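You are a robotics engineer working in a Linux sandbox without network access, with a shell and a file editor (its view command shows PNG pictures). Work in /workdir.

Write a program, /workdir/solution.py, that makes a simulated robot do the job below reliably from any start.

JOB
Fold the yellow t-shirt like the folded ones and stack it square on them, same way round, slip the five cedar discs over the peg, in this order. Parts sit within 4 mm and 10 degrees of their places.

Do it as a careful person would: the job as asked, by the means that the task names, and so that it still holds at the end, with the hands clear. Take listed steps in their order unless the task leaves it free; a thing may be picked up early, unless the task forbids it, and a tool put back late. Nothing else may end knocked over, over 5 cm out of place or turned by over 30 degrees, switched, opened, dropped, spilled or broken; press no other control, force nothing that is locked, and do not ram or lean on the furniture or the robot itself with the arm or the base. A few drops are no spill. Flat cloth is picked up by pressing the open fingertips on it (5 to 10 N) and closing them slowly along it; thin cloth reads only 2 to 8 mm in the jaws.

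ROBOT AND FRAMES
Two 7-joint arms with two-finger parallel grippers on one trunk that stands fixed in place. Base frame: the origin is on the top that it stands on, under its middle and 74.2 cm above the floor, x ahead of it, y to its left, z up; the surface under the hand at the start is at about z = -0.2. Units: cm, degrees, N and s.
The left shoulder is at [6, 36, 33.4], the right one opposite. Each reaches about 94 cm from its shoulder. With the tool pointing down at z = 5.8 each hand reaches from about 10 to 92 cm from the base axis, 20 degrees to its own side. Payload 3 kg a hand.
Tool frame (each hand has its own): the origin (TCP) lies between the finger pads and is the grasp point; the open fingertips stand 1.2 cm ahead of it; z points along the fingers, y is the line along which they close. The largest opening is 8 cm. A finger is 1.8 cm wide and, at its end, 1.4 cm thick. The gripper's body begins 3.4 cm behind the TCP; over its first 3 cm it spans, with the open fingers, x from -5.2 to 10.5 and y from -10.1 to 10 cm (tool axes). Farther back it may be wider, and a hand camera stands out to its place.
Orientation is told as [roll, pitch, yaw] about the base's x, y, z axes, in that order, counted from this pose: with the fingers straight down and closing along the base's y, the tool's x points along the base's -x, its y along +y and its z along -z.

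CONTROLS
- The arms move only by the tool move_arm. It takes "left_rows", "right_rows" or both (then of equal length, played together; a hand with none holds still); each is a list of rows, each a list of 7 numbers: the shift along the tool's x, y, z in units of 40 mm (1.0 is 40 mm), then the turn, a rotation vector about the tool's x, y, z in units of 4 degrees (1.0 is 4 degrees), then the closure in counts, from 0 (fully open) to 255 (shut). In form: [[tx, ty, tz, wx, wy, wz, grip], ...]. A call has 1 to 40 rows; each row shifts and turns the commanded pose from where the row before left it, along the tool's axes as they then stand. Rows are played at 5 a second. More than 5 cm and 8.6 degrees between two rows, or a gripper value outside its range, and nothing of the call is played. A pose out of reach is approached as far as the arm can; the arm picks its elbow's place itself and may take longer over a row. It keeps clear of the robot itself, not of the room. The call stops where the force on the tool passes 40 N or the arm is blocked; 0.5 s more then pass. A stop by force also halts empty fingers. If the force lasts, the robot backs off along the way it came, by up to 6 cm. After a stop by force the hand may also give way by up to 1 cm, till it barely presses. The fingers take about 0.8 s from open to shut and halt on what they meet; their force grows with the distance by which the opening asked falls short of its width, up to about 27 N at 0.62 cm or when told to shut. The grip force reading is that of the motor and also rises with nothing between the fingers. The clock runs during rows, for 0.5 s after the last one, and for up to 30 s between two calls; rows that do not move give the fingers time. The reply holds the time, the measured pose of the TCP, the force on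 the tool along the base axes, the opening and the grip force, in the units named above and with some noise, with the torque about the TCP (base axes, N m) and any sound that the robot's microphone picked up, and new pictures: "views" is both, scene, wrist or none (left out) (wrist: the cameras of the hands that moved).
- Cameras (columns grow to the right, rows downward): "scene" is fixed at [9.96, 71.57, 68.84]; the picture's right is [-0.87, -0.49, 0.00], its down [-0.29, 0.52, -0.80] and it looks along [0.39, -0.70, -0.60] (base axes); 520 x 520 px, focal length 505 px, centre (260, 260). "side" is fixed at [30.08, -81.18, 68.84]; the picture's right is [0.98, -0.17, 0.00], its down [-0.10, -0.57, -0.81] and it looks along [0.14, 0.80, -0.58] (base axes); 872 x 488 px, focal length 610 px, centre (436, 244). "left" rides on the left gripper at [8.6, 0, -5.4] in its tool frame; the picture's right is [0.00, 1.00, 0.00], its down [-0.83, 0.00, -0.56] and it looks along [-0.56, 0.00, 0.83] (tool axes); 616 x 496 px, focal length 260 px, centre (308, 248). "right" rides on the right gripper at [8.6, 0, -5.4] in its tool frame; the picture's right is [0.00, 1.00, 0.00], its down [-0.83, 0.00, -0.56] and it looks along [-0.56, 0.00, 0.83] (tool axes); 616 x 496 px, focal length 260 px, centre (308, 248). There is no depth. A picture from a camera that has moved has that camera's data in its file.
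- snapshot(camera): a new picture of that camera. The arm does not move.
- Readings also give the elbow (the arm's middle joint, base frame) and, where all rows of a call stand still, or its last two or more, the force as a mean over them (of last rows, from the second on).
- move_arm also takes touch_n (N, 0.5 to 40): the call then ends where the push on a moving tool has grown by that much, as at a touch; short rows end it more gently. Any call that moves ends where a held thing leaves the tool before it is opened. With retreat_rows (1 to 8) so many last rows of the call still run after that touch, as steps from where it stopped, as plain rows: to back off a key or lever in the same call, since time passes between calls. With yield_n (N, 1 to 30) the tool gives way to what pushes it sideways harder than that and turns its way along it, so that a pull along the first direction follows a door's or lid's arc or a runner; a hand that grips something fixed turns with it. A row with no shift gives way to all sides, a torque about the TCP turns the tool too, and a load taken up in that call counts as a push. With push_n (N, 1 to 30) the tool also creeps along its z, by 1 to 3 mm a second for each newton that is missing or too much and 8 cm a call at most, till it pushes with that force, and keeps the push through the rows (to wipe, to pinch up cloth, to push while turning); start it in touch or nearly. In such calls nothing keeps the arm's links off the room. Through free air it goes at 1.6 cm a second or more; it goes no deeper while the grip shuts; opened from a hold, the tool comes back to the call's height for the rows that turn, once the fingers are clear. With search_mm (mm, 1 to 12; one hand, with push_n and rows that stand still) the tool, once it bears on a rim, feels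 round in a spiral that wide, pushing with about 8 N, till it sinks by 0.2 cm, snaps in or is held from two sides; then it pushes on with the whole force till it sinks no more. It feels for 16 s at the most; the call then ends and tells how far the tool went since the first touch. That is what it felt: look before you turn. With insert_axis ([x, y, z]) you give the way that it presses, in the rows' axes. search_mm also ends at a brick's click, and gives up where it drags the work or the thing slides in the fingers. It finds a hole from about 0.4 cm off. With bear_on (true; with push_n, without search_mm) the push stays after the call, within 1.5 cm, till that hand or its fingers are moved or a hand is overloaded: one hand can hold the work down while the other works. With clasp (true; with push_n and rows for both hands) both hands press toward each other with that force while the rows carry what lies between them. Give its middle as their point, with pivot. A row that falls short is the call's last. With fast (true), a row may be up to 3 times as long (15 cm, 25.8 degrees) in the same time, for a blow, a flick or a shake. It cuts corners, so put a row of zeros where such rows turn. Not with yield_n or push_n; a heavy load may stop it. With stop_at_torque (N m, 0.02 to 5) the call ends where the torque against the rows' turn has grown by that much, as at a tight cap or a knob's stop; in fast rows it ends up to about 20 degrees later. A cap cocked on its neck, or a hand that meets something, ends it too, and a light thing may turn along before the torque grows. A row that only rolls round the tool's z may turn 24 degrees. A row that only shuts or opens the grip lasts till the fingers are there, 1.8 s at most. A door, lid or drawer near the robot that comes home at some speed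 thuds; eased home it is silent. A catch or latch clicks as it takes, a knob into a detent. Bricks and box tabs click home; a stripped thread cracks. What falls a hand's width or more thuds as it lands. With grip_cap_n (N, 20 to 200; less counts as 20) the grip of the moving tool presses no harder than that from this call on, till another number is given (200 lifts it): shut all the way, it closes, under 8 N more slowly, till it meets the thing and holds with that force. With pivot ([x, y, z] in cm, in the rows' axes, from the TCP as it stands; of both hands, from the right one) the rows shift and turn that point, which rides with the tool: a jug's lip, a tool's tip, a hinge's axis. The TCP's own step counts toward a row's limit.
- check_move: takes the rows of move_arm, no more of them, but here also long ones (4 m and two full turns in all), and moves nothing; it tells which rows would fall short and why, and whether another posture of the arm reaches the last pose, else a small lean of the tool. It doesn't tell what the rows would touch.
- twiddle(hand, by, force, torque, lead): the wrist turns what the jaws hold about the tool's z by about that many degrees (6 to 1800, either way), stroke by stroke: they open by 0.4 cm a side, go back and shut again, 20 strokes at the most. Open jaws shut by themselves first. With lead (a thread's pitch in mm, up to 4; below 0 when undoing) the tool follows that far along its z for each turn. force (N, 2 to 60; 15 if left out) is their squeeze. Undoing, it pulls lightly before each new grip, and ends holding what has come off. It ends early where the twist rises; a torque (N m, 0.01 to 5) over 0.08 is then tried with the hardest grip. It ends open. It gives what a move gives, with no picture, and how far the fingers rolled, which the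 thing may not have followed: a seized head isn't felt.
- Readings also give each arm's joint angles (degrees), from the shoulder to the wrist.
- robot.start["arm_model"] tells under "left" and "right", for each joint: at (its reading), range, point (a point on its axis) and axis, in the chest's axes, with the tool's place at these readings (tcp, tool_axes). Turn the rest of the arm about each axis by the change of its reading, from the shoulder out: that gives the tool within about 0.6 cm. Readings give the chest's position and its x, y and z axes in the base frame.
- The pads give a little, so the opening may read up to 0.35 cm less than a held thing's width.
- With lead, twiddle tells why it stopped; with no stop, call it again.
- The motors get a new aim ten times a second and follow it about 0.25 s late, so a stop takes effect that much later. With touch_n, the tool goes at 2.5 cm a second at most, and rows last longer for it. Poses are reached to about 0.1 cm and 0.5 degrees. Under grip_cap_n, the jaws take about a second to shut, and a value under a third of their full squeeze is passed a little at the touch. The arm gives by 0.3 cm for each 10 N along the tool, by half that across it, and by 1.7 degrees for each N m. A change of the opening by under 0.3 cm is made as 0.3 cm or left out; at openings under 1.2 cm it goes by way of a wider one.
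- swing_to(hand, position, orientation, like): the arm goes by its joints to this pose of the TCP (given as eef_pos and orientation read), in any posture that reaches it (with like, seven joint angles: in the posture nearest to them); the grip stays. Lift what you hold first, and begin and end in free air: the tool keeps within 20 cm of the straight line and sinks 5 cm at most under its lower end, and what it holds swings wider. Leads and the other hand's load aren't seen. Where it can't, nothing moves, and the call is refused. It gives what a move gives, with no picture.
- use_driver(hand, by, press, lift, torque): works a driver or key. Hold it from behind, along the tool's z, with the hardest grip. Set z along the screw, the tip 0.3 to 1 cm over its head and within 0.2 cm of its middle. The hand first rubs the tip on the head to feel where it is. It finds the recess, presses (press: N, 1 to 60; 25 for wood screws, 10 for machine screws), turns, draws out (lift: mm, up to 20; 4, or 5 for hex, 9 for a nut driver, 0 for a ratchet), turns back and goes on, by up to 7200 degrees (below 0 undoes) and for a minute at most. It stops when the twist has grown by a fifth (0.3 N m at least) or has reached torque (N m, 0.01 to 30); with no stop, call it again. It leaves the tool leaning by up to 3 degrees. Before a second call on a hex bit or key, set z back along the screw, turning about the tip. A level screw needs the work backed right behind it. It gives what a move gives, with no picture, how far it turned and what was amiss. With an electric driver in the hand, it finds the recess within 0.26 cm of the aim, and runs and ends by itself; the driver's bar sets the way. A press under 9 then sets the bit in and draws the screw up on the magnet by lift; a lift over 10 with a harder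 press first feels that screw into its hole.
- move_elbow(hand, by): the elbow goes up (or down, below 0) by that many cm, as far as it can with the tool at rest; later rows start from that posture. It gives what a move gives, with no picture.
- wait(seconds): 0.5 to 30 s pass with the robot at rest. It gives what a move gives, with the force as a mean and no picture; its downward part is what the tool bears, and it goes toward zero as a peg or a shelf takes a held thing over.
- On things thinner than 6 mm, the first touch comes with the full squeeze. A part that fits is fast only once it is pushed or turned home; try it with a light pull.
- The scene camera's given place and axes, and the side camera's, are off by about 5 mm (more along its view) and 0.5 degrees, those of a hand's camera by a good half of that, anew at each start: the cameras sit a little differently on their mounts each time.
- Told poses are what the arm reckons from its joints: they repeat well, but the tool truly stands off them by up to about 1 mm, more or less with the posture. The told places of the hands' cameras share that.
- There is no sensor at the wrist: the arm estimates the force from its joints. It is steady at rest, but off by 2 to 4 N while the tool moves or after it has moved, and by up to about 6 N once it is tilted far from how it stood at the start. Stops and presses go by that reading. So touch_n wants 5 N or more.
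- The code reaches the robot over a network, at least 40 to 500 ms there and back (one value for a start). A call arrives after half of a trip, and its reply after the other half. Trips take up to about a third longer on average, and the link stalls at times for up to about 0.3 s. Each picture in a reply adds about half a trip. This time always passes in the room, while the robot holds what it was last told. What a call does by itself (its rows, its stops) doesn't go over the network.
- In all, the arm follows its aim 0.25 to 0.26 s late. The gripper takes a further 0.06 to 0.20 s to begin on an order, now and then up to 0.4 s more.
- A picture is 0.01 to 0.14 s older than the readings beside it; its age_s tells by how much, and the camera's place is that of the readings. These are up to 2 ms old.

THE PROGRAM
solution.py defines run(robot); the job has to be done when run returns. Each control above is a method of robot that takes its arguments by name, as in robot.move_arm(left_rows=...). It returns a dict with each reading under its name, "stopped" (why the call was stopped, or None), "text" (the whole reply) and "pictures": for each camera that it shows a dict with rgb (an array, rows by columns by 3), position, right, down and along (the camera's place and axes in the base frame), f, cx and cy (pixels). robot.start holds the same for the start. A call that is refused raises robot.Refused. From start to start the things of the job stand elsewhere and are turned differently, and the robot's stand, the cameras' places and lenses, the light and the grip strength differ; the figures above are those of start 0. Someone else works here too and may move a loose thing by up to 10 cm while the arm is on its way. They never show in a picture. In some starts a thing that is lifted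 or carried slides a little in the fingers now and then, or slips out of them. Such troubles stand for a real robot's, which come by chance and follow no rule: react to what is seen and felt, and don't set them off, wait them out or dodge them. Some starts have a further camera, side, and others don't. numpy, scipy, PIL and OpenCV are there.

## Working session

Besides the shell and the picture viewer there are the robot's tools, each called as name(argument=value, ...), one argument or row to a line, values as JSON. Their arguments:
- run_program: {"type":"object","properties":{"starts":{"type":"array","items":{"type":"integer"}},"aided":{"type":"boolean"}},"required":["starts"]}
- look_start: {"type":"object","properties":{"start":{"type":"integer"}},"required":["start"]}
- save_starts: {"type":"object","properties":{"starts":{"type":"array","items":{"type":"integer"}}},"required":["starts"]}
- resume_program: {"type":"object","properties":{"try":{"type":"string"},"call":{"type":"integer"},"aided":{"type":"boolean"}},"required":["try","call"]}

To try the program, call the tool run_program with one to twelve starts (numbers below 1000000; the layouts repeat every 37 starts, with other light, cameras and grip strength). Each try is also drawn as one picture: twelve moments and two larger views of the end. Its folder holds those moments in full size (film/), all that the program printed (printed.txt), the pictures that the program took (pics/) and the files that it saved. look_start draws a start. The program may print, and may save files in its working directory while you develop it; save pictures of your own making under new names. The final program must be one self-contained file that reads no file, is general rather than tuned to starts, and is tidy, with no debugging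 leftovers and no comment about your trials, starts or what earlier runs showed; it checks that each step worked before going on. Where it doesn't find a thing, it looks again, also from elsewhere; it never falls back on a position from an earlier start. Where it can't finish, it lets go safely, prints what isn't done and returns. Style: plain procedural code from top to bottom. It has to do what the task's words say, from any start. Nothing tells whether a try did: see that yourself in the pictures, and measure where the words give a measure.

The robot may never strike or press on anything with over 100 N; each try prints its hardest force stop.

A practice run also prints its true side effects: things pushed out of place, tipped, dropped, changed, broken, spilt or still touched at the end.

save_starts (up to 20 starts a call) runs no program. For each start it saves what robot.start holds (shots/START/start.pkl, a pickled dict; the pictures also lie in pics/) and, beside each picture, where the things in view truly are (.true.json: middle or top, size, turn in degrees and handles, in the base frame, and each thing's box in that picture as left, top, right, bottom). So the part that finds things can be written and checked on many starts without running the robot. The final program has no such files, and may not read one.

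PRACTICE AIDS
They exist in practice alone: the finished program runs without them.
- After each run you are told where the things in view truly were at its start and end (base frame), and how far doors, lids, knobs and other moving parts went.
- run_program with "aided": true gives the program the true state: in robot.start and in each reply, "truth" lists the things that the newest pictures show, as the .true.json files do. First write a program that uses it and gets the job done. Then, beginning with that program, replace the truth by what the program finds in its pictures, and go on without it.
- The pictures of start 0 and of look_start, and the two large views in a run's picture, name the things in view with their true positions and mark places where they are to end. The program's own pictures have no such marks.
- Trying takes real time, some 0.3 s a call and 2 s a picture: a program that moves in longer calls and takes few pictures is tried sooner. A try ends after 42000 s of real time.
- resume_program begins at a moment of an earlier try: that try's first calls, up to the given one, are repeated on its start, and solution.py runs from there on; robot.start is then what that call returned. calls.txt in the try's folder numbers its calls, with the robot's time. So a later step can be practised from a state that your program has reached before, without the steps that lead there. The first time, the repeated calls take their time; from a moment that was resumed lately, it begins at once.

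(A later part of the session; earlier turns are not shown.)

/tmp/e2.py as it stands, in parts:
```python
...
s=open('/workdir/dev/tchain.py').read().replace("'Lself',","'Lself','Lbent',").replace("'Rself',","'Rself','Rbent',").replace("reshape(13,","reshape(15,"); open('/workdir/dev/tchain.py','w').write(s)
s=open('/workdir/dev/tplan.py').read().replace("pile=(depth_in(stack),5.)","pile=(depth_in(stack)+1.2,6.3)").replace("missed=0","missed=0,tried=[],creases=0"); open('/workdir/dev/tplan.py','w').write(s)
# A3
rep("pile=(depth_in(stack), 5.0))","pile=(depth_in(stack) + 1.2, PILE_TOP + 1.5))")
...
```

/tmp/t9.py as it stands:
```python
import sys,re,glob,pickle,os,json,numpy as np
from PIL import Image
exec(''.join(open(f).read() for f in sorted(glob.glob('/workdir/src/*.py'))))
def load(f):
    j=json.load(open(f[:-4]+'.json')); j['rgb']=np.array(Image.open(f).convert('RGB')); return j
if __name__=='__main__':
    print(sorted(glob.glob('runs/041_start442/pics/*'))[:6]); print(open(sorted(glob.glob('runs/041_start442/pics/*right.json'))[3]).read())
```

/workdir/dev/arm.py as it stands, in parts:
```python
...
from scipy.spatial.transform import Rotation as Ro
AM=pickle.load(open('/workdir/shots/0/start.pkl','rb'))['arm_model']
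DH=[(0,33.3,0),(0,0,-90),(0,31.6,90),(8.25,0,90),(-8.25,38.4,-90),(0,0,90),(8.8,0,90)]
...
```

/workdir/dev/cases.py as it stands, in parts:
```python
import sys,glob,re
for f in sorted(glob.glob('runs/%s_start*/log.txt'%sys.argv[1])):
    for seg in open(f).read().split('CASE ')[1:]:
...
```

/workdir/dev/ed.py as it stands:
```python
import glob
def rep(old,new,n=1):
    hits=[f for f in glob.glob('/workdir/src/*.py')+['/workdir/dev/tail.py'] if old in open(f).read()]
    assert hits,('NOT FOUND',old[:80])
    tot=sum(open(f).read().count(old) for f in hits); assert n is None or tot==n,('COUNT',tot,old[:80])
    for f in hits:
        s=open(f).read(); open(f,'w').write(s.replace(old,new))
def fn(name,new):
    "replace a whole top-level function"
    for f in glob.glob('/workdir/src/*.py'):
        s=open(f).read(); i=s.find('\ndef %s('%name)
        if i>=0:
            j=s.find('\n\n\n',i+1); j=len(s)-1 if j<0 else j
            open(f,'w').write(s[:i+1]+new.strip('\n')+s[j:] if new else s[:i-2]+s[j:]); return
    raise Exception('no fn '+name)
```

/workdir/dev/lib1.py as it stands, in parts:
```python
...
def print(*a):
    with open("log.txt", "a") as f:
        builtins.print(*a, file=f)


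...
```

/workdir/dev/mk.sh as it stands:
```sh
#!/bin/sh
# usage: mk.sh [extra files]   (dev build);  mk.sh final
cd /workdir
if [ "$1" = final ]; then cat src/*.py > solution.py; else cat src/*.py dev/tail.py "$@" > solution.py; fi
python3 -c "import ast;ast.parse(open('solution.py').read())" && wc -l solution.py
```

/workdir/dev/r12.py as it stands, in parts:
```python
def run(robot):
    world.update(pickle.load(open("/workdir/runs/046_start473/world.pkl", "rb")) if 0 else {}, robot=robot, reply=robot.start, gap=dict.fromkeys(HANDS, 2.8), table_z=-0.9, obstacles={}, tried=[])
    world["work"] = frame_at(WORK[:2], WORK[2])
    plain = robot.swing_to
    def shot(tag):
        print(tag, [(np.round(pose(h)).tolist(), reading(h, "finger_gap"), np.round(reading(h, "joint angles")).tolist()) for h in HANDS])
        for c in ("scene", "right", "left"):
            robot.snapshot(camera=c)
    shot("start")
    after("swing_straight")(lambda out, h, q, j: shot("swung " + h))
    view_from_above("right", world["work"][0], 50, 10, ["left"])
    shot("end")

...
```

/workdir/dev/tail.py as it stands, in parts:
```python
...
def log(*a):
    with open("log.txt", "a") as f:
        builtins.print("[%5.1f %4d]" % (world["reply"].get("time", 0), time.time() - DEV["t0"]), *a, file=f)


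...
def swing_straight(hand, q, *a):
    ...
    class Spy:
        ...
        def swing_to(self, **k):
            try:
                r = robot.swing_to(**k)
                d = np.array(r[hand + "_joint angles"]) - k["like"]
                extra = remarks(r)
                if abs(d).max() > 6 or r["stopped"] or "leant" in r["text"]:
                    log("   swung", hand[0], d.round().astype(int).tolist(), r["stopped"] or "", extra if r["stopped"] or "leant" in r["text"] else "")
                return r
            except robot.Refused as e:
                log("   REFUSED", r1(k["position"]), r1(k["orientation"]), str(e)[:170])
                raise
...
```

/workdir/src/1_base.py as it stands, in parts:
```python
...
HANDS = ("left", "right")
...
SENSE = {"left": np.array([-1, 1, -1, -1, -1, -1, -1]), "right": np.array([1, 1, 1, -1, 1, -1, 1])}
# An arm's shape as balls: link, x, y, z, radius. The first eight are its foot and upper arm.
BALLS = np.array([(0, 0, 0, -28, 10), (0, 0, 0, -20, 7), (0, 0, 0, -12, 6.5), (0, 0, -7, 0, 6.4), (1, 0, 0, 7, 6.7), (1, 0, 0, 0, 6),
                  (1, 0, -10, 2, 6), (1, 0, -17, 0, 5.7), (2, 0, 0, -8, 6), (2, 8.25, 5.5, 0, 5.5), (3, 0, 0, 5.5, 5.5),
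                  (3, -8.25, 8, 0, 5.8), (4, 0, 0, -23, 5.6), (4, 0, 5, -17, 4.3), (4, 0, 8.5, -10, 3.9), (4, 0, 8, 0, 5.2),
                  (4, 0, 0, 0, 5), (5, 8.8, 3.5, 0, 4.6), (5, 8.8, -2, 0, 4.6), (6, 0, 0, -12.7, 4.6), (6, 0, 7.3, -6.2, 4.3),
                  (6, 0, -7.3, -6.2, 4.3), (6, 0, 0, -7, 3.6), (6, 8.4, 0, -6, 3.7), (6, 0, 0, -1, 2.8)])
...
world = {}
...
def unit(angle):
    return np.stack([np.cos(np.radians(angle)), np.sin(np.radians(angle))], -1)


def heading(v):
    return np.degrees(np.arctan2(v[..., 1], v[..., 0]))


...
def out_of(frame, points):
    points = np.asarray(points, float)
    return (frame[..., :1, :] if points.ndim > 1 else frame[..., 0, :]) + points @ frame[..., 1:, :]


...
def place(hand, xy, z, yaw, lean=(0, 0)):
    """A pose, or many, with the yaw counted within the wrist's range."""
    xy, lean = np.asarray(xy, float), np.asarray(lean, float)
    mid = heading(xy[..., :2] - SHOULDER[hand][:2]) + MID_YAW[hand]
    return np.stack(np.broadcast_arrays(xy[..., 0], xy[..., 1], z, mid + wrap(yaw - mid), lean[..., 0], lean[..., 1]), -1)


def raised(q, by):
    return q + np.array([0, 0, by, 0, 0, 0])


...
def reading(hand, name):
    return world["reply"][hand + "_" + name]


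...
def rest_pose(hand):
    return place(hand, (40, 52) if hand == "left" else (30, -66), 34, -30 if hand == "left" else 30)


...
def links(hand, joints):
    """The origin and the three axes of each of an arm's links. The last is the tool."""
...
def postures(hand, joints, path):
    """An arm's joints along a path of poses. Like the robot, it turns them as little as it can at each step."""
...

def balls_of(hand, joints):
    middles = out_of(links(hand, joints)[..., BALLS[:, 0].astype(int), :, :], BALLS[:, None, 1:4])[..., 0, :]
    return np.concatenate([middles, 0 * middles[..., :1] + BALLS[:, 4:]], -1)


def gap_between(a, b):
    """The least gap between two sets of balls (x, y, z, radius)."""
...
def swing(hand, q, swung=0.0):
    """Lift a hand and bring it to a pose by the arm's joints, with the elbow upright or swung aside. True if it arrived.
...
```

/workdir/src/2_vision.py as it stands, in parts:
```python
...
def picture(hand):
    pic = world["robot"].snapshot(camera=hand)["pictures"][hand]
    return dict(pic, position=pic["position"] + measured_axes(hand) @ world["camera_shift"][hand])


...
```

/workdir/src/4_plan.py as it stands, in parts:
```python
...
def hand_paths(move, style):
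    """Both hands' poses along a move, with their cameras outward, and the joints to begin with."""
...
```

```bash
cd /workdir && grep -E "blocked|leant" runs/0{41,42,45,46,50}_start*/log.txt | grep -v start486 | sed -E 's/runs\///; s/\/log.txt//; s/_start/:/' | cut -c1-250; echo; grep -l leant runs/0[34]*_start*/log.txt; awk '/look o20/,/look o23/' runs/050_start486/log.txt | grep -v -E "STRIP|look" | cut -c1-380
```

```text
041:24:[355.9 1593]    remark: ['stopped in row 6 (left hand): the arm was blocked (arm near the other arm)'] [7.95, 7.95] [[49, 47, 32, 81, -49, 56, 85], [-9, 5, 2, 137, 2, 58, -176]]
041:24:[355.9 1593]    SWING FAILED left [32.3, -37.3, 16.8, -13.2, -19.5, 4.6] -1.4 stopped in row 6 (left hand): the arm was blocked (arm near the other arm); the commanded pose is now the measured one
041:431:[136.3  480]    remark: ['the right upper arm leant on something, up to 4 N'] [8.0, 8.0] []
042:453:[690.9 3435]    remark: ['stopped in row 6 (left hand): the arm was blocked (arm near the other arm)'] [8.01, 8.01] [[75, 50, -7, 72, -14, 47, 62], [-14, -4, 14, 136, 8, 67, -166]]
042:453:[690.9 3435]    SWING FAILED right [51.1, -42.6, 16.4, 161.9, 19.0, -6.2] 7.9 stopped in row 6 (left hand): the arm was blocked (arm near the other arm); the commanded pose is now the measured one
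042:456:[301.7 1791]    remark: ['the right wrist leant on something, up to 5 N'] [0.84, 0.87] []
045:463:[327.7 1656]    remark: ['the right wrist leant on something, up to 5 N'] [0.79, 0.68] []
045:465:[342.4 1808]    remark: ["stopped in row 24 (left hand): the arm was blocked (arm near the robot's body)"] [2.79, 2.75] [[118, -23, -107, 167, -39, -3, -32], [52, 16, 0, 137, 63, 21, -108]]
045:467:[332.3 1775]    remark: ['stopped in row 4 (left hand): the arm was blocked (arm near the other arm)'] [6.95, 6.95] [[24, 79, 58, 53, -52, 74, -100], [36, 9, -16, 162, 29, 5, -23]]
045:467:[372.2 1963]    remark: ['the right forearm leant on something, up to 8 N'] [0.92, 0.84] []
046:471:[697.0 5615]    remark: ['stopped in row 6 (left hand): the arm was blocked (arm near the other arm)'] [8.0, 8.0] [[52, 43, 26, 86, -45, 51, 84], [-8, 4, 2, 138, 3, 58, -174]]
046:471:[697.0 5615]    SWING FAILED left [32.0, -35.7, 16.7, -13.9, -19.4, 4.8] -0.8 stopped in row 6 (left hand): the arm was blocked (arm near the other arm); the commanded pose is now the measured one
050:481:[468.5 2332]    remark: ['stopped in row 4 (left hand): the arm was blocked (arm near the other arm)'] [6.99, 6.99] [[16, 63, 39, 74, -23, 54, -83], [6, 17, 11, 148, 35, 5, -65]]
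050:485:[333.3 1529]    remark: ['stopped in row 4 (left hand): the arm was blocked (arm near the other arm)'] [6.98, 7.0] [[1, 73, 67, 89, -69, 67, -61], [17, 7, 10, 164, 40, 1, -51]]
050:485:[361.4 1554]    remark: ['left hand short: row 3 (row 3: the arm would meet the other arm; short by 2.2 cm and 0.0 degrees)', 'the right forearm leant on something, up to 11 N'] [6.98, 7.0] [[4, 66, 63, 90, -66, 66, -60], [-20, 14, 49, 163, 5
050:485:[362.3 1555]    remark: ['left hand short: row 1 (row 1: the arm would meet the other arm; short by 4.3 cm and 0.0 degrees)', 'the right forearm leant on something, up to 5 N', 'stopped in row 1 (left hand): the arm was blocked (forearm on th
050:485:[363.7 1556]    remark: ['the left forearm leant on something, up to 5 N'] [3.99, 4.0] []

runs/040_start436/log.txt
runs/041_start431/log.txt
runs/042_start456/log.txt
runs/045_start463/log.txt
runs/045_start467/log.txt
[866.3 3257]  MOVE fold cost 12 (9>76) run 20 Rbent0.7@2 [16, 20, 10, 13, -3, 0, 1, -3, 26, -8, 7, 9, -2, -2, 6, -3]
[876.8 3264]    remark: ['left hand short: row 4 (row 4: the arm would meet the other arm; short by 1.2 cm and 0.0 degrees)', 'right hand short: row 4 (row 4: the arm would meet the other arm; short by 1.2 cm and 0.0 degrees)'] [7.0, 7.0] [[18, 97, 88, 55, -75, 88, -98], [-14, 9, 27, 162, -12, 19, 14]]
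[877.7 3265]    remark: ['stopped in row 1 (left hand): the arm was blocked (arm near the other arm)'] [7.0, 7.0] [[18, 97, 88, 55, -74, 88, -99], [-14, 9, 27, 162, -11, 18, 14]]
[877.7 3265]    GO FAILED {'left': ([47.7, -25.1, 4.2, -170.2, 19.7, 3.4], [48.0, -25.1, 5.4, -170.2, 20.0, 3.4], 1.5, [33.4, 18.6, 29.5]), 'right': ([37.7, -26.8, 4.2, 9.8, 8.3, 1.4], [37.4, -26.9, 5.4, 9.7, 8.3, 1.5], 5.8, [18.6, -35.4, 63.5])}
[877.7 3265]    pinch False [('left', 7.0, 0.0, 6.0, 1.4), ('right', 7.0, 0.1, 6.0, -1.1)]
[880.1 3267]    give_up_hold None
[880.1 3267]    stack_on_pile None
[896.8 3280]  MOVE fold cost 11 (9>77) run 20 Rbent0.8@2 arms1.3@4 [17, 20, 13, 14, 0, 0, 1, -1, -25, -9, 16, 14, 1, 0, -1, -1]
[908.1 3287]    remark: ['left hand short: row 4 (row 4: the arm would meet the other arm; short by 2.1 cm and 0.0 degrees)', 'right hand short: row 4 (row 4: the arm would meet the other arm; short by 2.2 cm and 0.0 degrees)'] [7.0, 7.0] [[17, 97, 90, 55, -75, 88, -98], [45, 6, -26, 163, 11, 21, -2]]
[909.1 3288]    remark: ['left hand short: row 1 (row 1: the arm would meet the other arm; short by 1.2 cm and 0.0 degrees)', 'right hand short: row 1 (row 1: the arm would meet the other arm; short by 1.2 cm and 0.0 degrees)', 'stopped in row 1 (left hand): the arm was blocked (arm near the other arm)'] [7.0, 7.0] [[17, 96, 89, 55, -75, 88, -98], [45, 6, -26, 163, 12, 20, -2]]
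[909.1 3288]    GO FAILED {'left': ([47.7, -25.1, 4.2, -170.4, 19.7, 3.3], [48.2, -25.0, 6.2, -170.4, 19.8, 3.5], 1.5, [33.5, 18.8, 29.7]), 'right': ([37.6, -26.8, 4.2, 9.6, 8.4, 1.4], [37.1, -26.8, 6.2, 9.6, 8.5, 1.5], 5.8, [16.2, -30.9, 64.0])}
[909.1 3288]    pinch False [('left', 7.0, 0.2, 6.7, 1.2), ('right', 7.0, 0.1, 6.8, 0.6)]
[911.5 3289]    give_up_hold None
[911.5 3289]    stack_on_pile None
```

```bash
cd /workdir && cat > /tmp/t40.py <<'E'
exec(open('/tmp/t9.py').read().split("if __name__")[0])
import ast
def pair(l,r):
    a,b=balls_of('left',np.array(l,float)),balls_of('right',np.array(r,float))
    d=np.linalg.norm(a[:,None,:3]-b[None,:,:3],axis=-1)-a[:,None,3]-b[None,:,3]
    i,j=np.unravel_index(d.argmin(),d.shape); return '%.1f L%d R%d'%(d.min(),i,j)
if __name__=='__main__':
  for d in sorted(glob.glob('runs/04[0-6]_start*')+glob.glob('runs/050_start*')):
    if not os.path.exists(d+'/world.pkl'): continue
    world.update(pickle.load(open(d+'/world.pkl','rb')))
    for blk in open(d+'/log.txt').read().split('look o')[1:]:
        n=blk[:2]
        if 'STRIP True' not in blk or not os.path.exists(d+'/m%s.pkl'%n): continue
        m=pickle.load(open(d+'/m%s.pkl'%n,'rb'))
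        paths,j0=hand_paths(m,m['style']); J={h:postures(h,j0[h],paths[h]) for h in HANDS}
        first=blk.split('pinch ')[0]
        bad=('meet the other' in first)+2*('blocked' in first)+4*('leant' in blk.split('stack_on_pile')[0])
        g=[pair(J['left'][i],J['right'][i]) for i in (0,1,2,3)]
        if bad or float(g[2].split()[0])<3.5 or abs(m['start'][2]-90)>60:
            js=re.findall(r'(\[\[[-\d, ]+\], \[[-\d, ]+\]\])',first)
            print(d[6:].replace('_start',':'),n,'bad',bad,'line %d'%m['start'][2],'lean %d %d'%tuple(m['style'][[1,9]]),g[2],*([[J[h][2].round().astype(int).tolist() for h in HANDS],js and pair(*ast.literal_eval(js[0]))] if bad else []))
E
python3 /tmp/t40.py
```

```text
40:407 12 bad 0 line 169 lean 20 20 4.4 L18 R15
40:409 29 bad 0 line 16 lean 11 4 3.2 L20 R21
40:413 08 bad 0 line 171 lean 20 20 2.5 L15 R15
40:413 20 bad 0 line 169 lean 20 20 2.4 L15 R15
40:416 17 bad 1 line 164 lean 20 20 2.8 L15 R15 [[83, 70, -19, 61, 0, 40, 62], [-24, 24, 14, 142, -7, 34, -169]] 2.8 L15 R14
40:420 10 bad 0 line 4 lean 6 9 3.1 L20 R21
40:421 09 bad 0 line 65 lean -8 20 2.2 L20 R21
40:424 17 bad 1 line 33 lean 14 14 4.6 L21 R20 [[41, 51, 5, 91, 16, 43, -115], [11, 27, 14, 156, 13, -18, -23]] 5.0 L20 R21
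40:424 24 bad 0 line 13 lean 15 11 4.4 L21 R20
40:431 15 bad 1 line 163 lean 20 20 2.4 L15 R15 [[82, 68, -15, 63, -5, 40, 65], [-19, 21, 8, 146, -2, 33, -172]] 2.2 L15 R14
40:431 21 bad 3 line 168 lean 20 20 1.6 L23 R0 [[85, 68, -17, 63, -5, 42, 71], [-1, 20, -6, 149, 7, 31, -182]] 1.1 L15 R14
40:435 09 bad 0 line 168 lean 20 20 3.1 L15 R15
40:436 14 bad 0 line 30 lean 1 14 3.3 L21 R20
40:439 09 bad 0 line 178 lean 20 20 5.3 L24 R24
41:14 17 bad 1 line 161 lean 20 20 3.0 L15 R15 [[78, 73, -11, 53, -10, 44, 64], [-12, 23, -1, 143, 4, 33, -178]] 3.9 L15 R14
41:14 27 bad 1 line 160 lean 20 20 3.1 L15 R15 [[76, 72, -8, 54, -12, 43, 63], [-14, 24, 2, 142, 4, 34, -176]] 3.7 L15 R14
41:24 08 bad 2 line 166 lean 20 20 2.7 L15 R15 [[81, 68, -17, 63, -4, 41, 66], [-4, 24, -2, 141, 6, 35, -178]] 3.4 L15 R14
41:428 10 bad 1 line 22 lean 20 17 5.2 L24 R24 [[37, 71, 16, 54, 4, 64, -116], [-14, 34, 34, 155, 35, -26, -45]] 7.1 L24 R24
41:428 28 bad 0 line 26 lean 20 17 5.2 L24 R24
41:431 08 bad 1 line 165 lean 20 20 2.8 L15 R15 [[79, 70, -15, 59, -4, 41, 63], [-22, 25, 13, 138, -6, 37, -169]] 3.1 L15 R14
41:436 10 bad 0 line 27 lean 19 16 5.2 L24 R24
41:441 27 bad 0 line 23 lean 20 16 5.2 L24 R24
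41:442 08 bad 0 line 48 lean 20 20 3.3 L16 R15
41:443 10 bad 0 line 26 lean 20 17 5.2 L24 R24
41:445 10 bad 0 line 15 lean 20 14 5.2 L24 R24
41:445 20 bad 0 line 170 lean 20 20 5.3 L24 R24
41:446 08 bad 0 line 23 lean 20 20 5.3 L24 R24
42:421 09 bad 0 line 33 lean -7 20 2.9 L20 R21
42:442 08 bad 0 line 20 lean 10 15 4.3 L21 R20
42:447 07 bad 0 line 175 lean 20 20 4.1 L15 R15
42:450 07 bad 0 line 168 lean 20 20 3.2 L15 R15
42:450 08 bad 0 line 168 lean 20 20 3.2 L15 R15
42:450 09 bad 0 line 168 lean 20 20 3.4 L15 R15
42:450 13 bad 0 line 167 lean 20 20 3.5 L15 R15
42:450 14 bad 0 line 167 lean 20 20 3.6 L15 R15
42:451 10 bad 0 line 70 lean -3 20 3.3 L20 R21
42:452 10 bad 0 line 22 lean 15 9 4.3 L21 R20
42:452 19 bad 0 line 16 lean 14 12 4.6 L21 R20
42:453 08 bad 0 line 164 lean 20 20 3.6 L15 R15
42:453 18 bad 2 line 161 lean 20 20 3.1 L15 R15 [[73, 72, -8, 55, -12, 42, 62], [-26, 28, 15, 135, -8, 38, -166]] 4.9 L15 R15
42:453 19 bad 0 line 161 lean 20 20 4.2 L15 R15
42:454 08 bad 0 line 168 lean 20 20 3.5 L15 R15
42:455 08 bad 0 line 18 lean 14 11 4.4 L21 R20
42:456 08 bad 4 line 19 lean 16 8 4.2 L21 R20 [[49, 65, -5, 61, 22, 62, -126], [18, 24, -4, 155, -17, -7, 12]] []
45:457 12 bad 0 line 11 lean 14 8 4.0 L20 R21
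45:458 24 bad 0 line 165 lean 20 20 2.9 L15 R15
45:459 08 bad 0 line 166 lean 20 20 3.5 L15 R15
45:460 12 bad 0 line 172 lean 20 20 5.3 L24 R24
45:461 12 bad 0 line 166 lean 20 20 3.0 L15 R15
45:463 08 bad 4 line 10 lean 9 17 4.5 L21 R20 [[43, 66, 3, 61, 6, 59, -129], [47, 33, -32, 147, -45, -19, 56]] []
45:464 08 bad 0 line 179 lean 20 18 5.0 L11 R9
45:465 08 bad 0 line 24 lean 12 12 4.3 L21 R20
45:466 08 bad 0 line 20 lean 20 -2 3.5 L21 R20
45:467 10 bad 2 line 14 lean 8 5 3.1 L20 R21 [[40, 72, 21, 53, -14, 61, -111], [13, 23, 8, 157, 35, -6, -29]] 3.8 L20 R21
45:467 11 bad 4 line 14 lean 8 4 3.1 L21 R20 [[42, 72, 17, 52, -9, 61, -113], [15, 23, 6, 156, 33, -5, -27]] []
45:468 31 bad 0 line 164 lean 20 20 3.3 L15 R15
46:462 09 bad 0 line 176 lean 20 20 5.3 L24 R24
46:469 12 bad 0 line 24 lean 20 -5 3.1 L21 R20
46:469 20 bad 0 line 172 lean 20 20 3.5 L15 R15
46:470 09 bad 0 line 167 lean 20 20 2.9 L15 R15
46:471 15 bad 2 line 166 lean 20 20 2.7 L15 R15 [[82, 65, -17, 70, -4, 36, 65], [-3, 23, -1, 142, 7, 34, -177]] 4.2 L15 R14
46:472 08 bad 0 line 168 lean 20 20 3.4 L15 R15
46:474 08 bad 0 line 9 lean 14 5 3.8 L20 R21
46:475 08 bad 0 line 21 lean 20 5 4.3 L20 R21
46:477 09 bad 0 line 175 lean 20 19 4.0 L18 R15
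46:477 22 bad 0 line 17 lean 15 9 4.3 L21 R20
46:479 16 bad 0 line 18 lean 10 13 4.2 L21 R20
50:480 10 bad 0 line 22 lean 15 4 3.7 L20 R21
50:481 13 bad 2 line 46 lean 15 12 4.5 L16 R15 [[39, 61, 6, 72, 14, 49, -101], [1, 29, 17, 144, 37, -3, -68]] 4.7 L20 R21
50:482 20 bad 0 line 170 lean 20 19 5.3 L24 R24
50:483 08 bad 0 line 21 lean 15 7 4.1 L20 R21
50:484 08 bad 0 line 170 lean 20 20 4.2 L15 R15
50:485 09 bad 2 line 37 lean 2 8 2.8 L16 R15 [[37, 53, 16, 91, -15, 39, -85], [0, 26, 27, 157, 47, -13, -60]] 4.5 L20 R21
50:485 10 bad 7 line 37 lean -2 13 2.6 L16 R15 [[29, 56, 27, 90, -36, 43, -71], [-20, 35, 45, 157, 51, -26, -71]] 4.1 L20 R21
50:485 11 bad 0 line 37 lean 0 11 2.8 L16 R15
50:486 20 bad 3 line 9 lean 20 -8 2.8 L20 R21 [[42, 69, 17, 57, 1, 65, -121], [-10, 19, 18, 159, -29, 13, 26]] 2.9 L20 R21
50:486 22 bad 3 line 9 lean 20 -8 2.8 L16 R17 [[42, 69, 17, 57, 1, 65, -121], [42, 19, -18, 158, 35, 14, -19]] 4.4 L21 R20
50:486 24 bad 6 line 9 lean 20 -7 2.9 L16 R17 [[45, 68, 11, 58, 7, 65, -124], [39, 19, -14, 159, 34, 12, -19]] 1.6 L20 R21
50:486 43 bad 0 line 169 lean 20 20 3.0 L15 R15
50:487 07 bad 0 line 173 lean 20 20 2.5 L15 R15
50:488 08 bad 0 line 158 lean 20 20 4.1 L18 R15
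50:488 33 bad 0 line -5 lean 16 10 4.4 L16 R18
50:489 08 bad 0 line 24 lean 20 -2 3.4 L21 R20
50:490 12 bad 0 line 9 lean 15 13 4.7 L21 R20
```

```bash
cd /workdir && cat > /tmp/t41.py <<'E'
exec(open('/tmp/t40.py').read().split("if __name__=='__main__':\n  for d")[0])
def pairs(l,r,k=6):
    a,b=balls_of('left',np.array(l,float)),balls_of('right',np.array(r,float))
    d=np.linalg.norm(a[:,None,:3]-b[None,:,:3],axis=-1)-a[:,None,3]-b[None,:,3]
    return ' '.join('%d-%d:%.1f'%(*np.unravel_index(i,d.shape),d.flat[i]) for i in np.argsort(d.ravel())[:k])
if __name__=='__main__':
  seen=set()
  for f in sorted(glob.glob('runs/04[0-6]_start*/log.txt')+glob.glob('runs/050_start*/log.txt')):
    for blk in open(f).read().split('look o')[1:]:
      if 'STRIP True' not in blk: continue
      for l in blk.split('stack_on_pile')[0].split('\n'):
        js=re.findall(r'(\[\[[-\d, ]+\], \[[-\d, ]+\]\])',l)
        if js and 'other arm' in l and ('blocked' in l or 'leant' in l) :
            J=ast.literal_eval(js[0])
            if J[0][6]>0: continue
            print(f[6:17].replace('_start',':'),blk[:2],'LEANT' if 'leant' in l or 'forearm on' in l else 'near ',J,pairs(*J))
E
python3 /tmp/t41.py; grep -n -E " (93[5-9]|94[0-9])\.[0-9] s" runs/050_start486/calls.txt; ls runs/050_start486/film | head -30; awk '/look o10/,/look o11/' runs/050_start485/log.txt | cut -c1-300
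```

```text
45:467 10 near  [[24, 79, 58, 53, -52, 74, -100], [36, 9, -16, 162, 29, 5, -23]] 20-21:3.8 21-20:4.1 19-19:4.9 22-22:5.5 24-24:5.7 18-18:6.3
50:481 13 near  [[16, 63, 39, 74, -23, 54, -83], [6, 17, 11, 148, 35, 5, -65]] 20-21:4.7 21-20:4.9 24-24:5.2 22-22:6.6 20-22:7.1 22-24:7.2
50:485 09 near  [[1, 73, 67, 89, -69, 67, -61], [17, 7, 10, 164, 40, 1, -51]] 20-21:4.5 21-20:4.8 19-19:5.3 22-22:6.2 18-18:6.4 19-22:6.6
50:485 10 LEANT [[4, 66, 63, 90, -66, 66, -60], [-20, 14, 49, 163, 54, -10, -66]] 20-21:4.1 21-20:4.5 19-19:5.0 22-22:5.8 18-18:6.1 24-24:6.2
50:485 10 LEANT [[4, 66, 63, 90, -66, 66, -60], [-20, 14, 49, 163, 54, -10, -66]] 20-21:4.1 21-20:4.5 19-19:5.0 22-22:5.8 18-18:6.1 24-24:6.2
50:486 20 near  [[18, 97, 88, 55, -74, 88, -99], [-14, 9, 27, 162, -11, 18, 14]] 20-21:2.4 21-20:2.6 19-19:3.3 22-22:4.0 22-19:4.2 24-24:4.3
50:486 22 near  [[17, 96, 89, 55, -75, 88, -98], [45, 6, -26, 163, 12, 20, -2]] 21-20:4.4 20-21:4.8 19-19:5.3 22-19:5.6 19-18:5.8 22-22:6.2
50:486 24 LEANT [[18, 97, 84, 56, -72, 83, -99], [37, 16, -14, 160, 27, 12, -14]] 20-21:1.6 21-20:1.9 19-19:2.7 22-19:3.3 22-22:3.3 24-24:3.5
50:486 24 LEANT [[18, 97, 83, 56, -72, 83, -99], [37, 16, -14, 160, 27, 12, -14]] 20-21:1.7 21-20:2.0 19-19:2.7 22-22:3.4 24-24:3.6 22-19:3.8
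299:299 937.9 s swing_to
300:300 941.5 s move_arm
301:301 943.5 s move_arm
302:302 948.6 s move_arm
00_0s.png
01_49s.png
02_138s.png
03_233s.png
04_390s.png
05_542s.png
06_841s.png
07_1109s.png
08_1372s.png
09_1690s.png
10_1912s.png
11_2297s.png
[351.5 1546] look o10 area 710 whole None
[351.5 1546]    STRIP True [17.2, 45.3] widths [16.4, 16.3, 16.2, 15.7, 15.7] dot [0.8, 10.3]
[351.5 1546]  MOVE fold cost 13 (37>78) run 20 Lhand1.1@2 Rbent1.0@2 arms1.1@2 [45, -2, 20, 9, 0, 0, 5, 0, 45, 13, 20, 14, 5, 1, 4, -4]
[361.4 1554]    remark: ['left hand short: row 3 (row 3: the arm would meet the other arm; short by 2.2 cm and 0.0 degrees)', 'the right forearm leant on something, up to 11 N'] [6.98, 7.0] [[4, 66, 63, 90, -66, 66, -60], [-20, 14, 49, 163, 54, -10, -66]]
[362.3 1555]    remark: ['left hand short: row 1 (row 1: the arm would meet the other arm; short by 4.3 cm and 0.0 degrees)', 'the right forearm leant on something, up to 5 N', 'stopped in row 1 (left hand): the arm was blocked (forearm on the other arm)'] [6.98, 7.0] [[4, 66, 63, 90, -66, 66, -60],
[362.3 1555]    GO FAILED {'left': ([49.0, -17.3, 3.9, -142.8, -1.8, -1.4], [50.0, -16.5, 9.1, -143.0, -1.9, -1.4], 4.0, [35.9, 26.7, 42.8]), 'right': ([40.8, -23.5, 3.9, 37.2, -10.6, -8.0], [40.2, -23.9, 6.9, 37.1, -10.5, -8.1], 3.9, [20.5, -34.8, 62.6])}
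[362.3 1555]    pinch False [('left', 6.98, 0.0, 10.0, -1.4), ('right', 7.0, 0.1, 7.8, 1.2)]
[363.7 1556]    remark: ['the left forearm leant on something, up to 5 N'] [3.99, 4.0] []
[364.9 1557]    give_up_hold None
[364.9 1557]    stack_on_pile None
[380.1 1571] look o11 area 710 whole None
```

```bash
cd /workdir && cat > dev/r14.py <<'E'


def pose_of(hand, joints):
    f = links(hand, np.array(joints, float))[6]
    axes = f[1:].T
    lean = unit(heading(-axes[:, 2])) * np.degrees(np.arccos(np.clip(-axes[2, 2], -1, 1)))
    up = Rotation.from_rotvec([lean[1], -lean[0], 0], degrees=True).as_matrix() @ axes
    return place(hand, f[0], f[0][2], heading(-up[:, 0]), lean)


def run(robot):
    world.update(robot=robot, reply=robot.start, gap=dict.fromkeys(HANDS, 8), table_z=-8.0, obstacles={})
    for n, (l, r) in enumerate([([4, 66, 63, 90, -66, 66, -60], [-20, 14, 49, 163, 54, -10, -66]), ([18, 96, 84, 56, -72, 83, -99], [37, 16, -14, 160, 27, 12, -14])]):
        J = {"left": np.array(l, float), "right": np.array(r, float)}
        Q = {h: raised(pose_of(h, J[h]), 6 + 4 * n) for h in HANDS}
        u = np.r_[unit(heading(Q["left"] - Q["right"])), 0, 0, 0, 0]
        Q["left"] = Q["left"] + 3 * u
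        Q["right"] = Q["right"] - 3 * u
        swing("left", rest_pose("left"))
        for h in ("right", "left"):
            print(h, swing_straight(h, Q[h], J[h]), np.round(reading(h, "joint angles")))
        pics = {c: robot.snapshot(camera=c)["pictures"][c] for c in ("scene", "side")}
        pickle.dump((pics, {h: reading(h, "joint angles") for h in HANDS}), open("p%d.pkl" % n, "wb"))
E
dev/mk.sh dev/r14.py
```

```text
1883 solution.py
```

run_program(
  starts=[0],
  aided=true,
)

```text
start 0: the program ran to its end; ended at 20 s after 10 calls; force stops 0; side effects: none; picture: runs/051_start0/film.png
truly, at the start (base frame, cm): yellow t-shirt middle [60.0, -36.0, 2.8], its own corners (two of the hem, then the upper outer ends) [[56.8, -37.1, 0.6], [59.3, -37.8, -0.1], [65.7, -44.7, -0.1], [57.5, -26.0, -0.1]], the middle of its top edge [64.4, -34.4, 0.0], 21% lying open; cedar disc middle [30.3, -2.8, 1.2], turned 84.0 degrees; cedar disc middle [28.7, 7.2, 1.4], turned 96.0 degrees; cedar disc middle [28.0, 13.8, 1.4], turned 96.0 degrees; cedar disc middle [27.4, 20.4, 1.4], turned 96.0 degrees; cedar disc middle [22.7, 29.6, 1.1], turned 67.0 degrees; folded green t-shirt middle [55.0, 21.5, 3.7], turned 97.0 degrees; folded blue t-shirt middle [55.0, 22.4, 1.6], turned 94.0 degrees; washing board middle [50.8, 21.6, 4.6], turned 96.0 degrees; orange towel middle [59.0, 49.4, 2.3], its own corners [[58.5, 57.5, 0.3], [49.4, 46.6, 1.3], [68.5, 45.3, 0.1], [55.1, 55.1, 5.1]], 24% lying open; cedar board middle [28.0, 13.8, 0.2], turned 96.0 degrees
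truly, at the end (base frame, cm): yellow t-shirt middle [60.0, -36.0, 2.8], its own corners (two of the hem, then the upper outer ends) [[56.8, -37.1, 0.6], [59.3, -37.8, -0.1], [65.7, -44.7, -0.1], [57.5, -26.0, -0.1]], the middle of its top edge [64.4, -34.4, 0.0], 21% lying open; cedar disc middle [30.3, -2.8, 1.2], turned 84.0 degrees; cedar disc middle [28.7, 7.2, 1.4], turned 96.0 degrees; cedar disc middle [28.0, 13.8, 1.4], turned 96.0 degrees; cedar disc middle [27.4, 20.4, 1.4], turned 96.0 degrees; cedar disc middle [22.7, 29.6, 1.1], turned 67.0 degrees; cedar board middle [28.0, 13.8, 0.2], turned 96.0 degrees
right True [ -5. -12.  36. 170.  57.  10. -63.]
left True [  1.  60.  64.  90. -60.  68. -65.]
right True [ 19. -12.  -1. 169.   2.  30.   5.]
left True [  21.   86.   83.   48.  -63.   90. -102.]
```

```bash
cd /workdir && cat runs/051_start0/log.txt | cut -c1-250; cat > /tmp/t42.py <<'E'
exec(open('/tmp/t9.py').read().split("if __name__")[0])
tiles=[]
for f in sorted(glob.glob(sys.argv[1]+'/p?.pkl')):
    pics,J=pickle.load(open(f,'rb')); B={h:balls_of(h,np.array(J[h])) for h in HANDS}
    mid=(B['left'][18,:3]+B['right'][18,:3])/2; row=[]
    for c,p in pics.items():
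        def pr(x):
            d=x-p['position']; z=d@p['along']; return np.array([p['cx']+p['f']*(d@p['right'])/z,p['cy']+p['f']*(d@p['down'])/z]),p['f']/z
        m,s=pr(mid); w=int(s*60); k=450/w
        im=cv2.resize(cv2.getRectSubPix(np.ascontiguousarray(p['rgb'][...,::-1]),(w,w),tuple(map(float,m-.5))),(450,450),interpolation=cv2.INTER_CUBIC); row.append(im.copy())
        for h,col in zip(HANDS,((255,0,0),(0,0,255))):
            for i,b in enumerate(B[h]):
                if i<12: continue
                u,s=pr(b[:3]); u=((u-m)*k+225).astype(int); cv2.circle(im,tuple(map(int,u)),int(s*k*b[3]),col,1); cv2.putText(im,str(i),tuple(map(int,u-(8,-4))),0,.4,col,1)
        row.append(im)
    tiles.append(np.hstack(row))
cv2.imwrite('view/arms.jpg',np.vstack(tiles))
E
python3 /tmp/t42.py runs/051_start0
```

```text
[  2.5    3]    swung r [15, -26, -14, 7, 3, 20, 3]  
[  5.6    6]    swung l [-3, -6, 1, 0, 6, 2, -5]  
[ 13.0   12]    swung r [-18, -28, 13, 9, -25, 18, 19]  
[ 15.5   15]    swung l [3, -10, -1, -8, 9, 7, -3]  
```

View /workdir/view/arms.jpg

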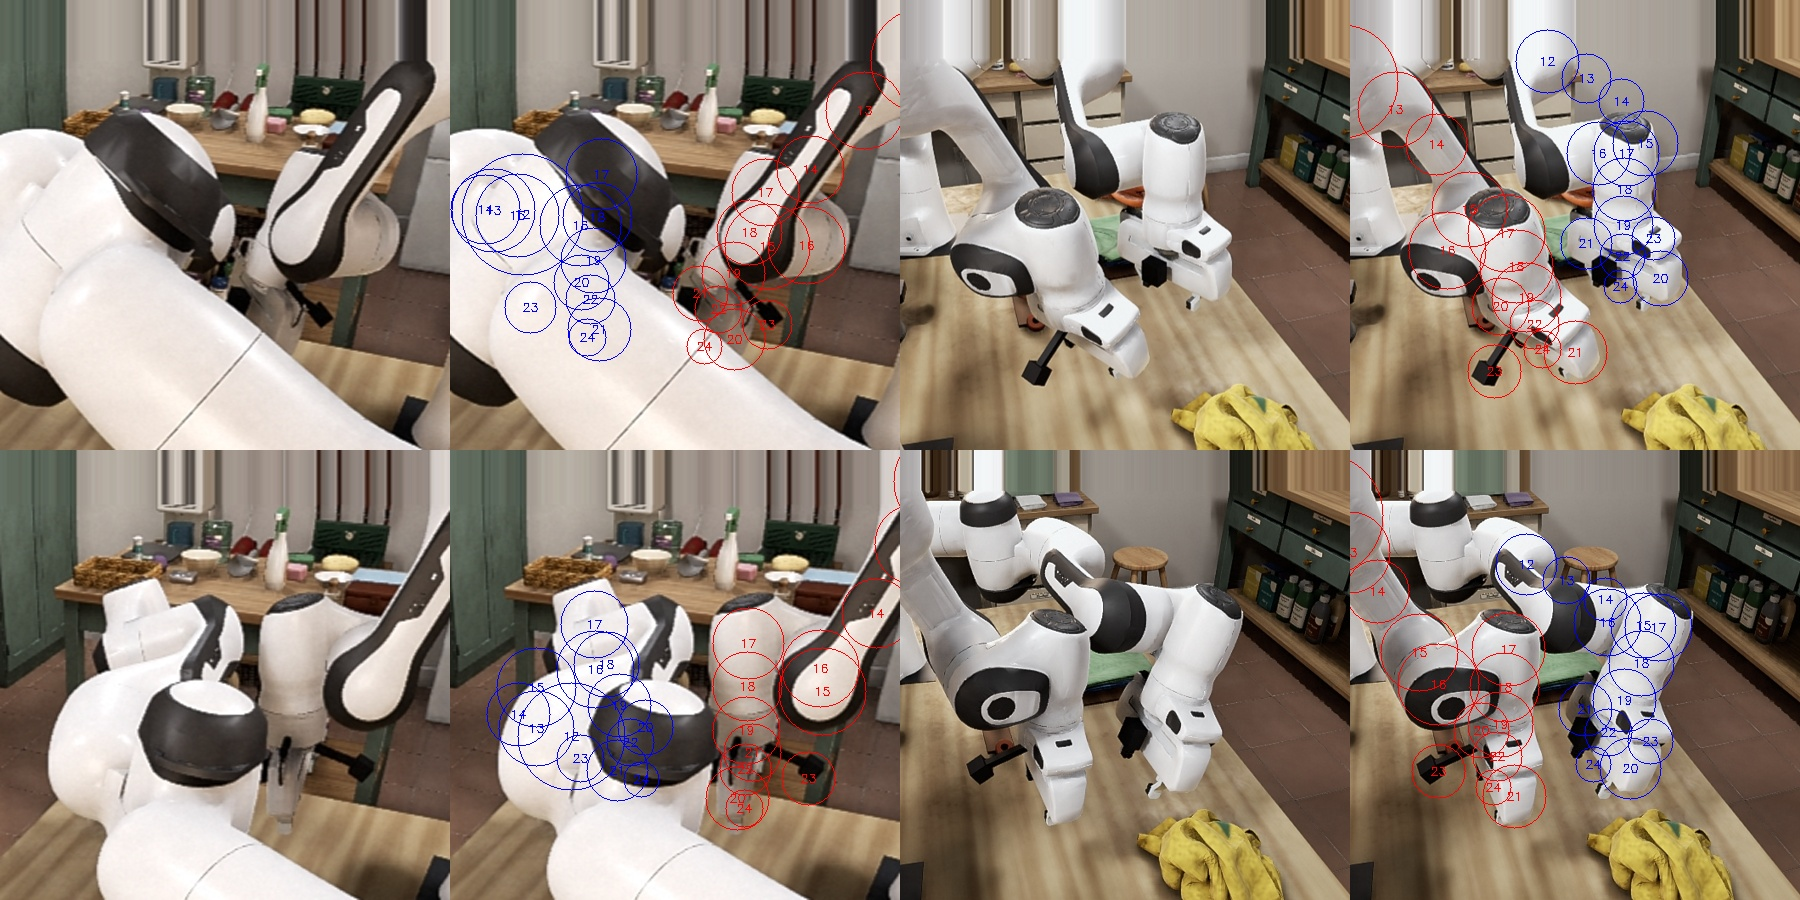

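```bash
cd /workdir && python3 - <<'E'
exec(open('dev/ed.py').read())
fn('balls_of','''def balls_of(hand, joints):
    link, local = BALLS[:, 0].astype(int), BALLS[:, 1:4].copy()
    local[np.arange(len(link)), 1 + link % 2] *= SENSE[hand][0]
    middles = out_of(links(hand, joints)[..., link, :, :], local[:, None])[..., 0, :]
    return np.concatenate([middles, 0 * middles[..., :1] + BALLS[:, 4:]], -1)
''')
rep("# An arm's shape as balls: link, x, y, z, radius. The first eight are its foot and upper arm.",
    "# The right arm's shape as balls: link, x, y, z, radius. The first eight are its foot and upper arm. The left is its mirror image.")
E
python3 /tmp/t41.py | cut -c1-170; cat > /tmp/t43.py <<'E'
exec(open('/tmp/t41.py').read().split("if __name__=='__main__':\n  seen")[0])
import collections
out=collections.defaultdict(list)
for f in sorted(glob.glob('runs/04[0-6]_start*/log.txt')+glob.glob('runs/050_start*/log.txt')):
    for l in open(f):
        js=re.findall(r'(\[\[[-\d, ]+\], \[[-\d, ]+\]\])',l)
        if js and 'other arm' in l and 'remark' in l:
            J=ast.literal_eval(js[0]); p=pairs(*J,k=1); out[p.split(':')[0]].append(float(p.split(':')[1]))
for k,v in sorted(out.items(),key=lambda kv:-len(kv[1])): print(k,len(v),sorted(set(v)))
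tiles=[]
for f in sorted(glob.glob('runs/051_start0/p?.pkl'))+['start']:
    if f=='start':
        s=pickle.load(open('shots/0/start.pkl','rb')); pics,J={c:s['pictures'][c] for c in ('scene','side')},{h:s[h+'_joint angles'] for h in HANDS}
    else: pics,J=pickle.load(open(f,'rb'))
    p=pics['side']; im=cv2.resize(np.ascontiguousarray(p['rgb'][...,::-1]),None,fx=2,fy=2)
    for i,b in enumerate(balls_of('left',np.array(J['left']))):
        d=b[:3]-p['position']; z=d@p['along']; u=2*np.array([p['cx']+p['f']*(d@p['right'])/z,p['cy']+p['f']*(d@p['down'])/z])
        cv2.circle(im,tuple(map(int,u)),int(2*p['f']/z*b[3]),(255,0,0),1); cv2.putText(im,str(i),tuple(map(int,u-(8,-4))),0,.4,(255,0,0),1)
    tiles.append(im[:480,350:1150])
cv2.imwrite('view/arms.jpg',np.hstack(tiles[:2]))
E
python3 /tmp/t43.py
```

```text
45:467 10 near  [[24, 79, 58, 53, -52, 74, -100], [36, 9, -16, 162, 29, 5, -23]] 15-18:0.6 15-17:0.7 15-15:1.9 15-19:3.3 14-15:3.6 21-21:3.8
50:481 13 near  [[16, 63, 39, 74, -23, 54, -83], [6, 17, 11, 148, 35, 5, -65]] 15-15:0.3 21-21:4.7 20-20:4.9 24-24:5.2 22-22:6.6 15-14:6.7
50:485 09 near  [[1, 73, 67, 89, -69, 67, -61], [17, 7, 10, 164, 40, 1, -51]] 15-15:2.4 21-21:4.5 20-20:4.8 19-19:5.3 22-22:6.2 18-18:6.4
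50:485 10 LEANT [[4, 66, 63, 90, -66, 66, -60], [-20, 14, 49, 163, 54, -10, -66]] 15-15:-0.6 21-21:4.1 15-14:4.5 20-20:4.5 19-19:5.0 22-22:5.8
50:485 10 LEANT [[4, 66, 63, 90, -66, 66, -60], [-20, 14, 49, 163, 54, -10, -66]] 15-15:-0.6 21-21:4.1 15-14:4.5 20-20:4.5 19-19:5.0 22-22:5.8
50:486 20 near  [[18, 97, 88, 55, -74, 88, -99], [-14, 9, 27, 162, -11, 18, 14]] 15-17:-0.8 15-18:0.1 21-21:2.4 20-20:2.6 19-19:3.3 15-19:3.8
50:486 22 near  [[17, 96, 89, 55, -75, 88, -98], [45, 6, -26, 163, 12, 20, -2]] 15-17:0.5 15-18:1.7 20-20:4.4 21-21:4.8 15-15:5.2 19-19:5.3
50:486 24 LEANT [[18, 97, 84, 56, -72, 83, -99], [37, 16, -14, 160, 27, 12, -14]] 15-17:-1.2 15-18:0.0 21-21:1.6 15-15:1.8 20-20:1.9 19-19:2.7
50:486 24 LEANT [[18, 97, 83, 56, -72, 83, -99], [37, 16, -14, 160, 27, 12, -14]] 15-17:-1.0 15-18:-0.2 15-15:1.6 21-21:1.7 20-20:2.0 19-19:2.7
15-23 45 [-1.1, -0.9, -0.8, -0.7, -0.4, -0.2, -0.1, 0.1, 0.2]
15-17 36 [-1.2, -1.0, -0.8, -0.0, 0.3, 0.4, 0.5, 0.6]
15-4 35 [0.8, 0.9, 1.0, 1.1, 1.2, 1.3, 1.4, 1.5, 1.7, 1.8, 1.9, 2.0, 2.1, 2.2, 2.4, 2.7, 2.9, 3.0]
17-4 16 [-0.6, -0.2, 0.0, 0.1, 0.5, 0.6, 0.7, 0.8, 1.0]
18-4 7 [0.6, 0.8, 1.1, 1.4, 2.7]
7-17 7 [0.7, 0.8, 1.3]
15-15 7 [-0.6, 0.2, 0.3, 0.9, 1.3, 2.4]
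6-17 7 [0.5, 0.9, 1.8]
19-4 5 [2.1, 2.3]
20-4 4 [1.5, 1.6, 2.1]
15-9 4 [1.6]
6-15 2 [1.7]
22-4 2 [2.4]
21-21 1 [5.0]
14-14 1 [6.3]
15-18 1 [0.6]
17-9 1 [1.2]
18-6 1 [1.1]
```

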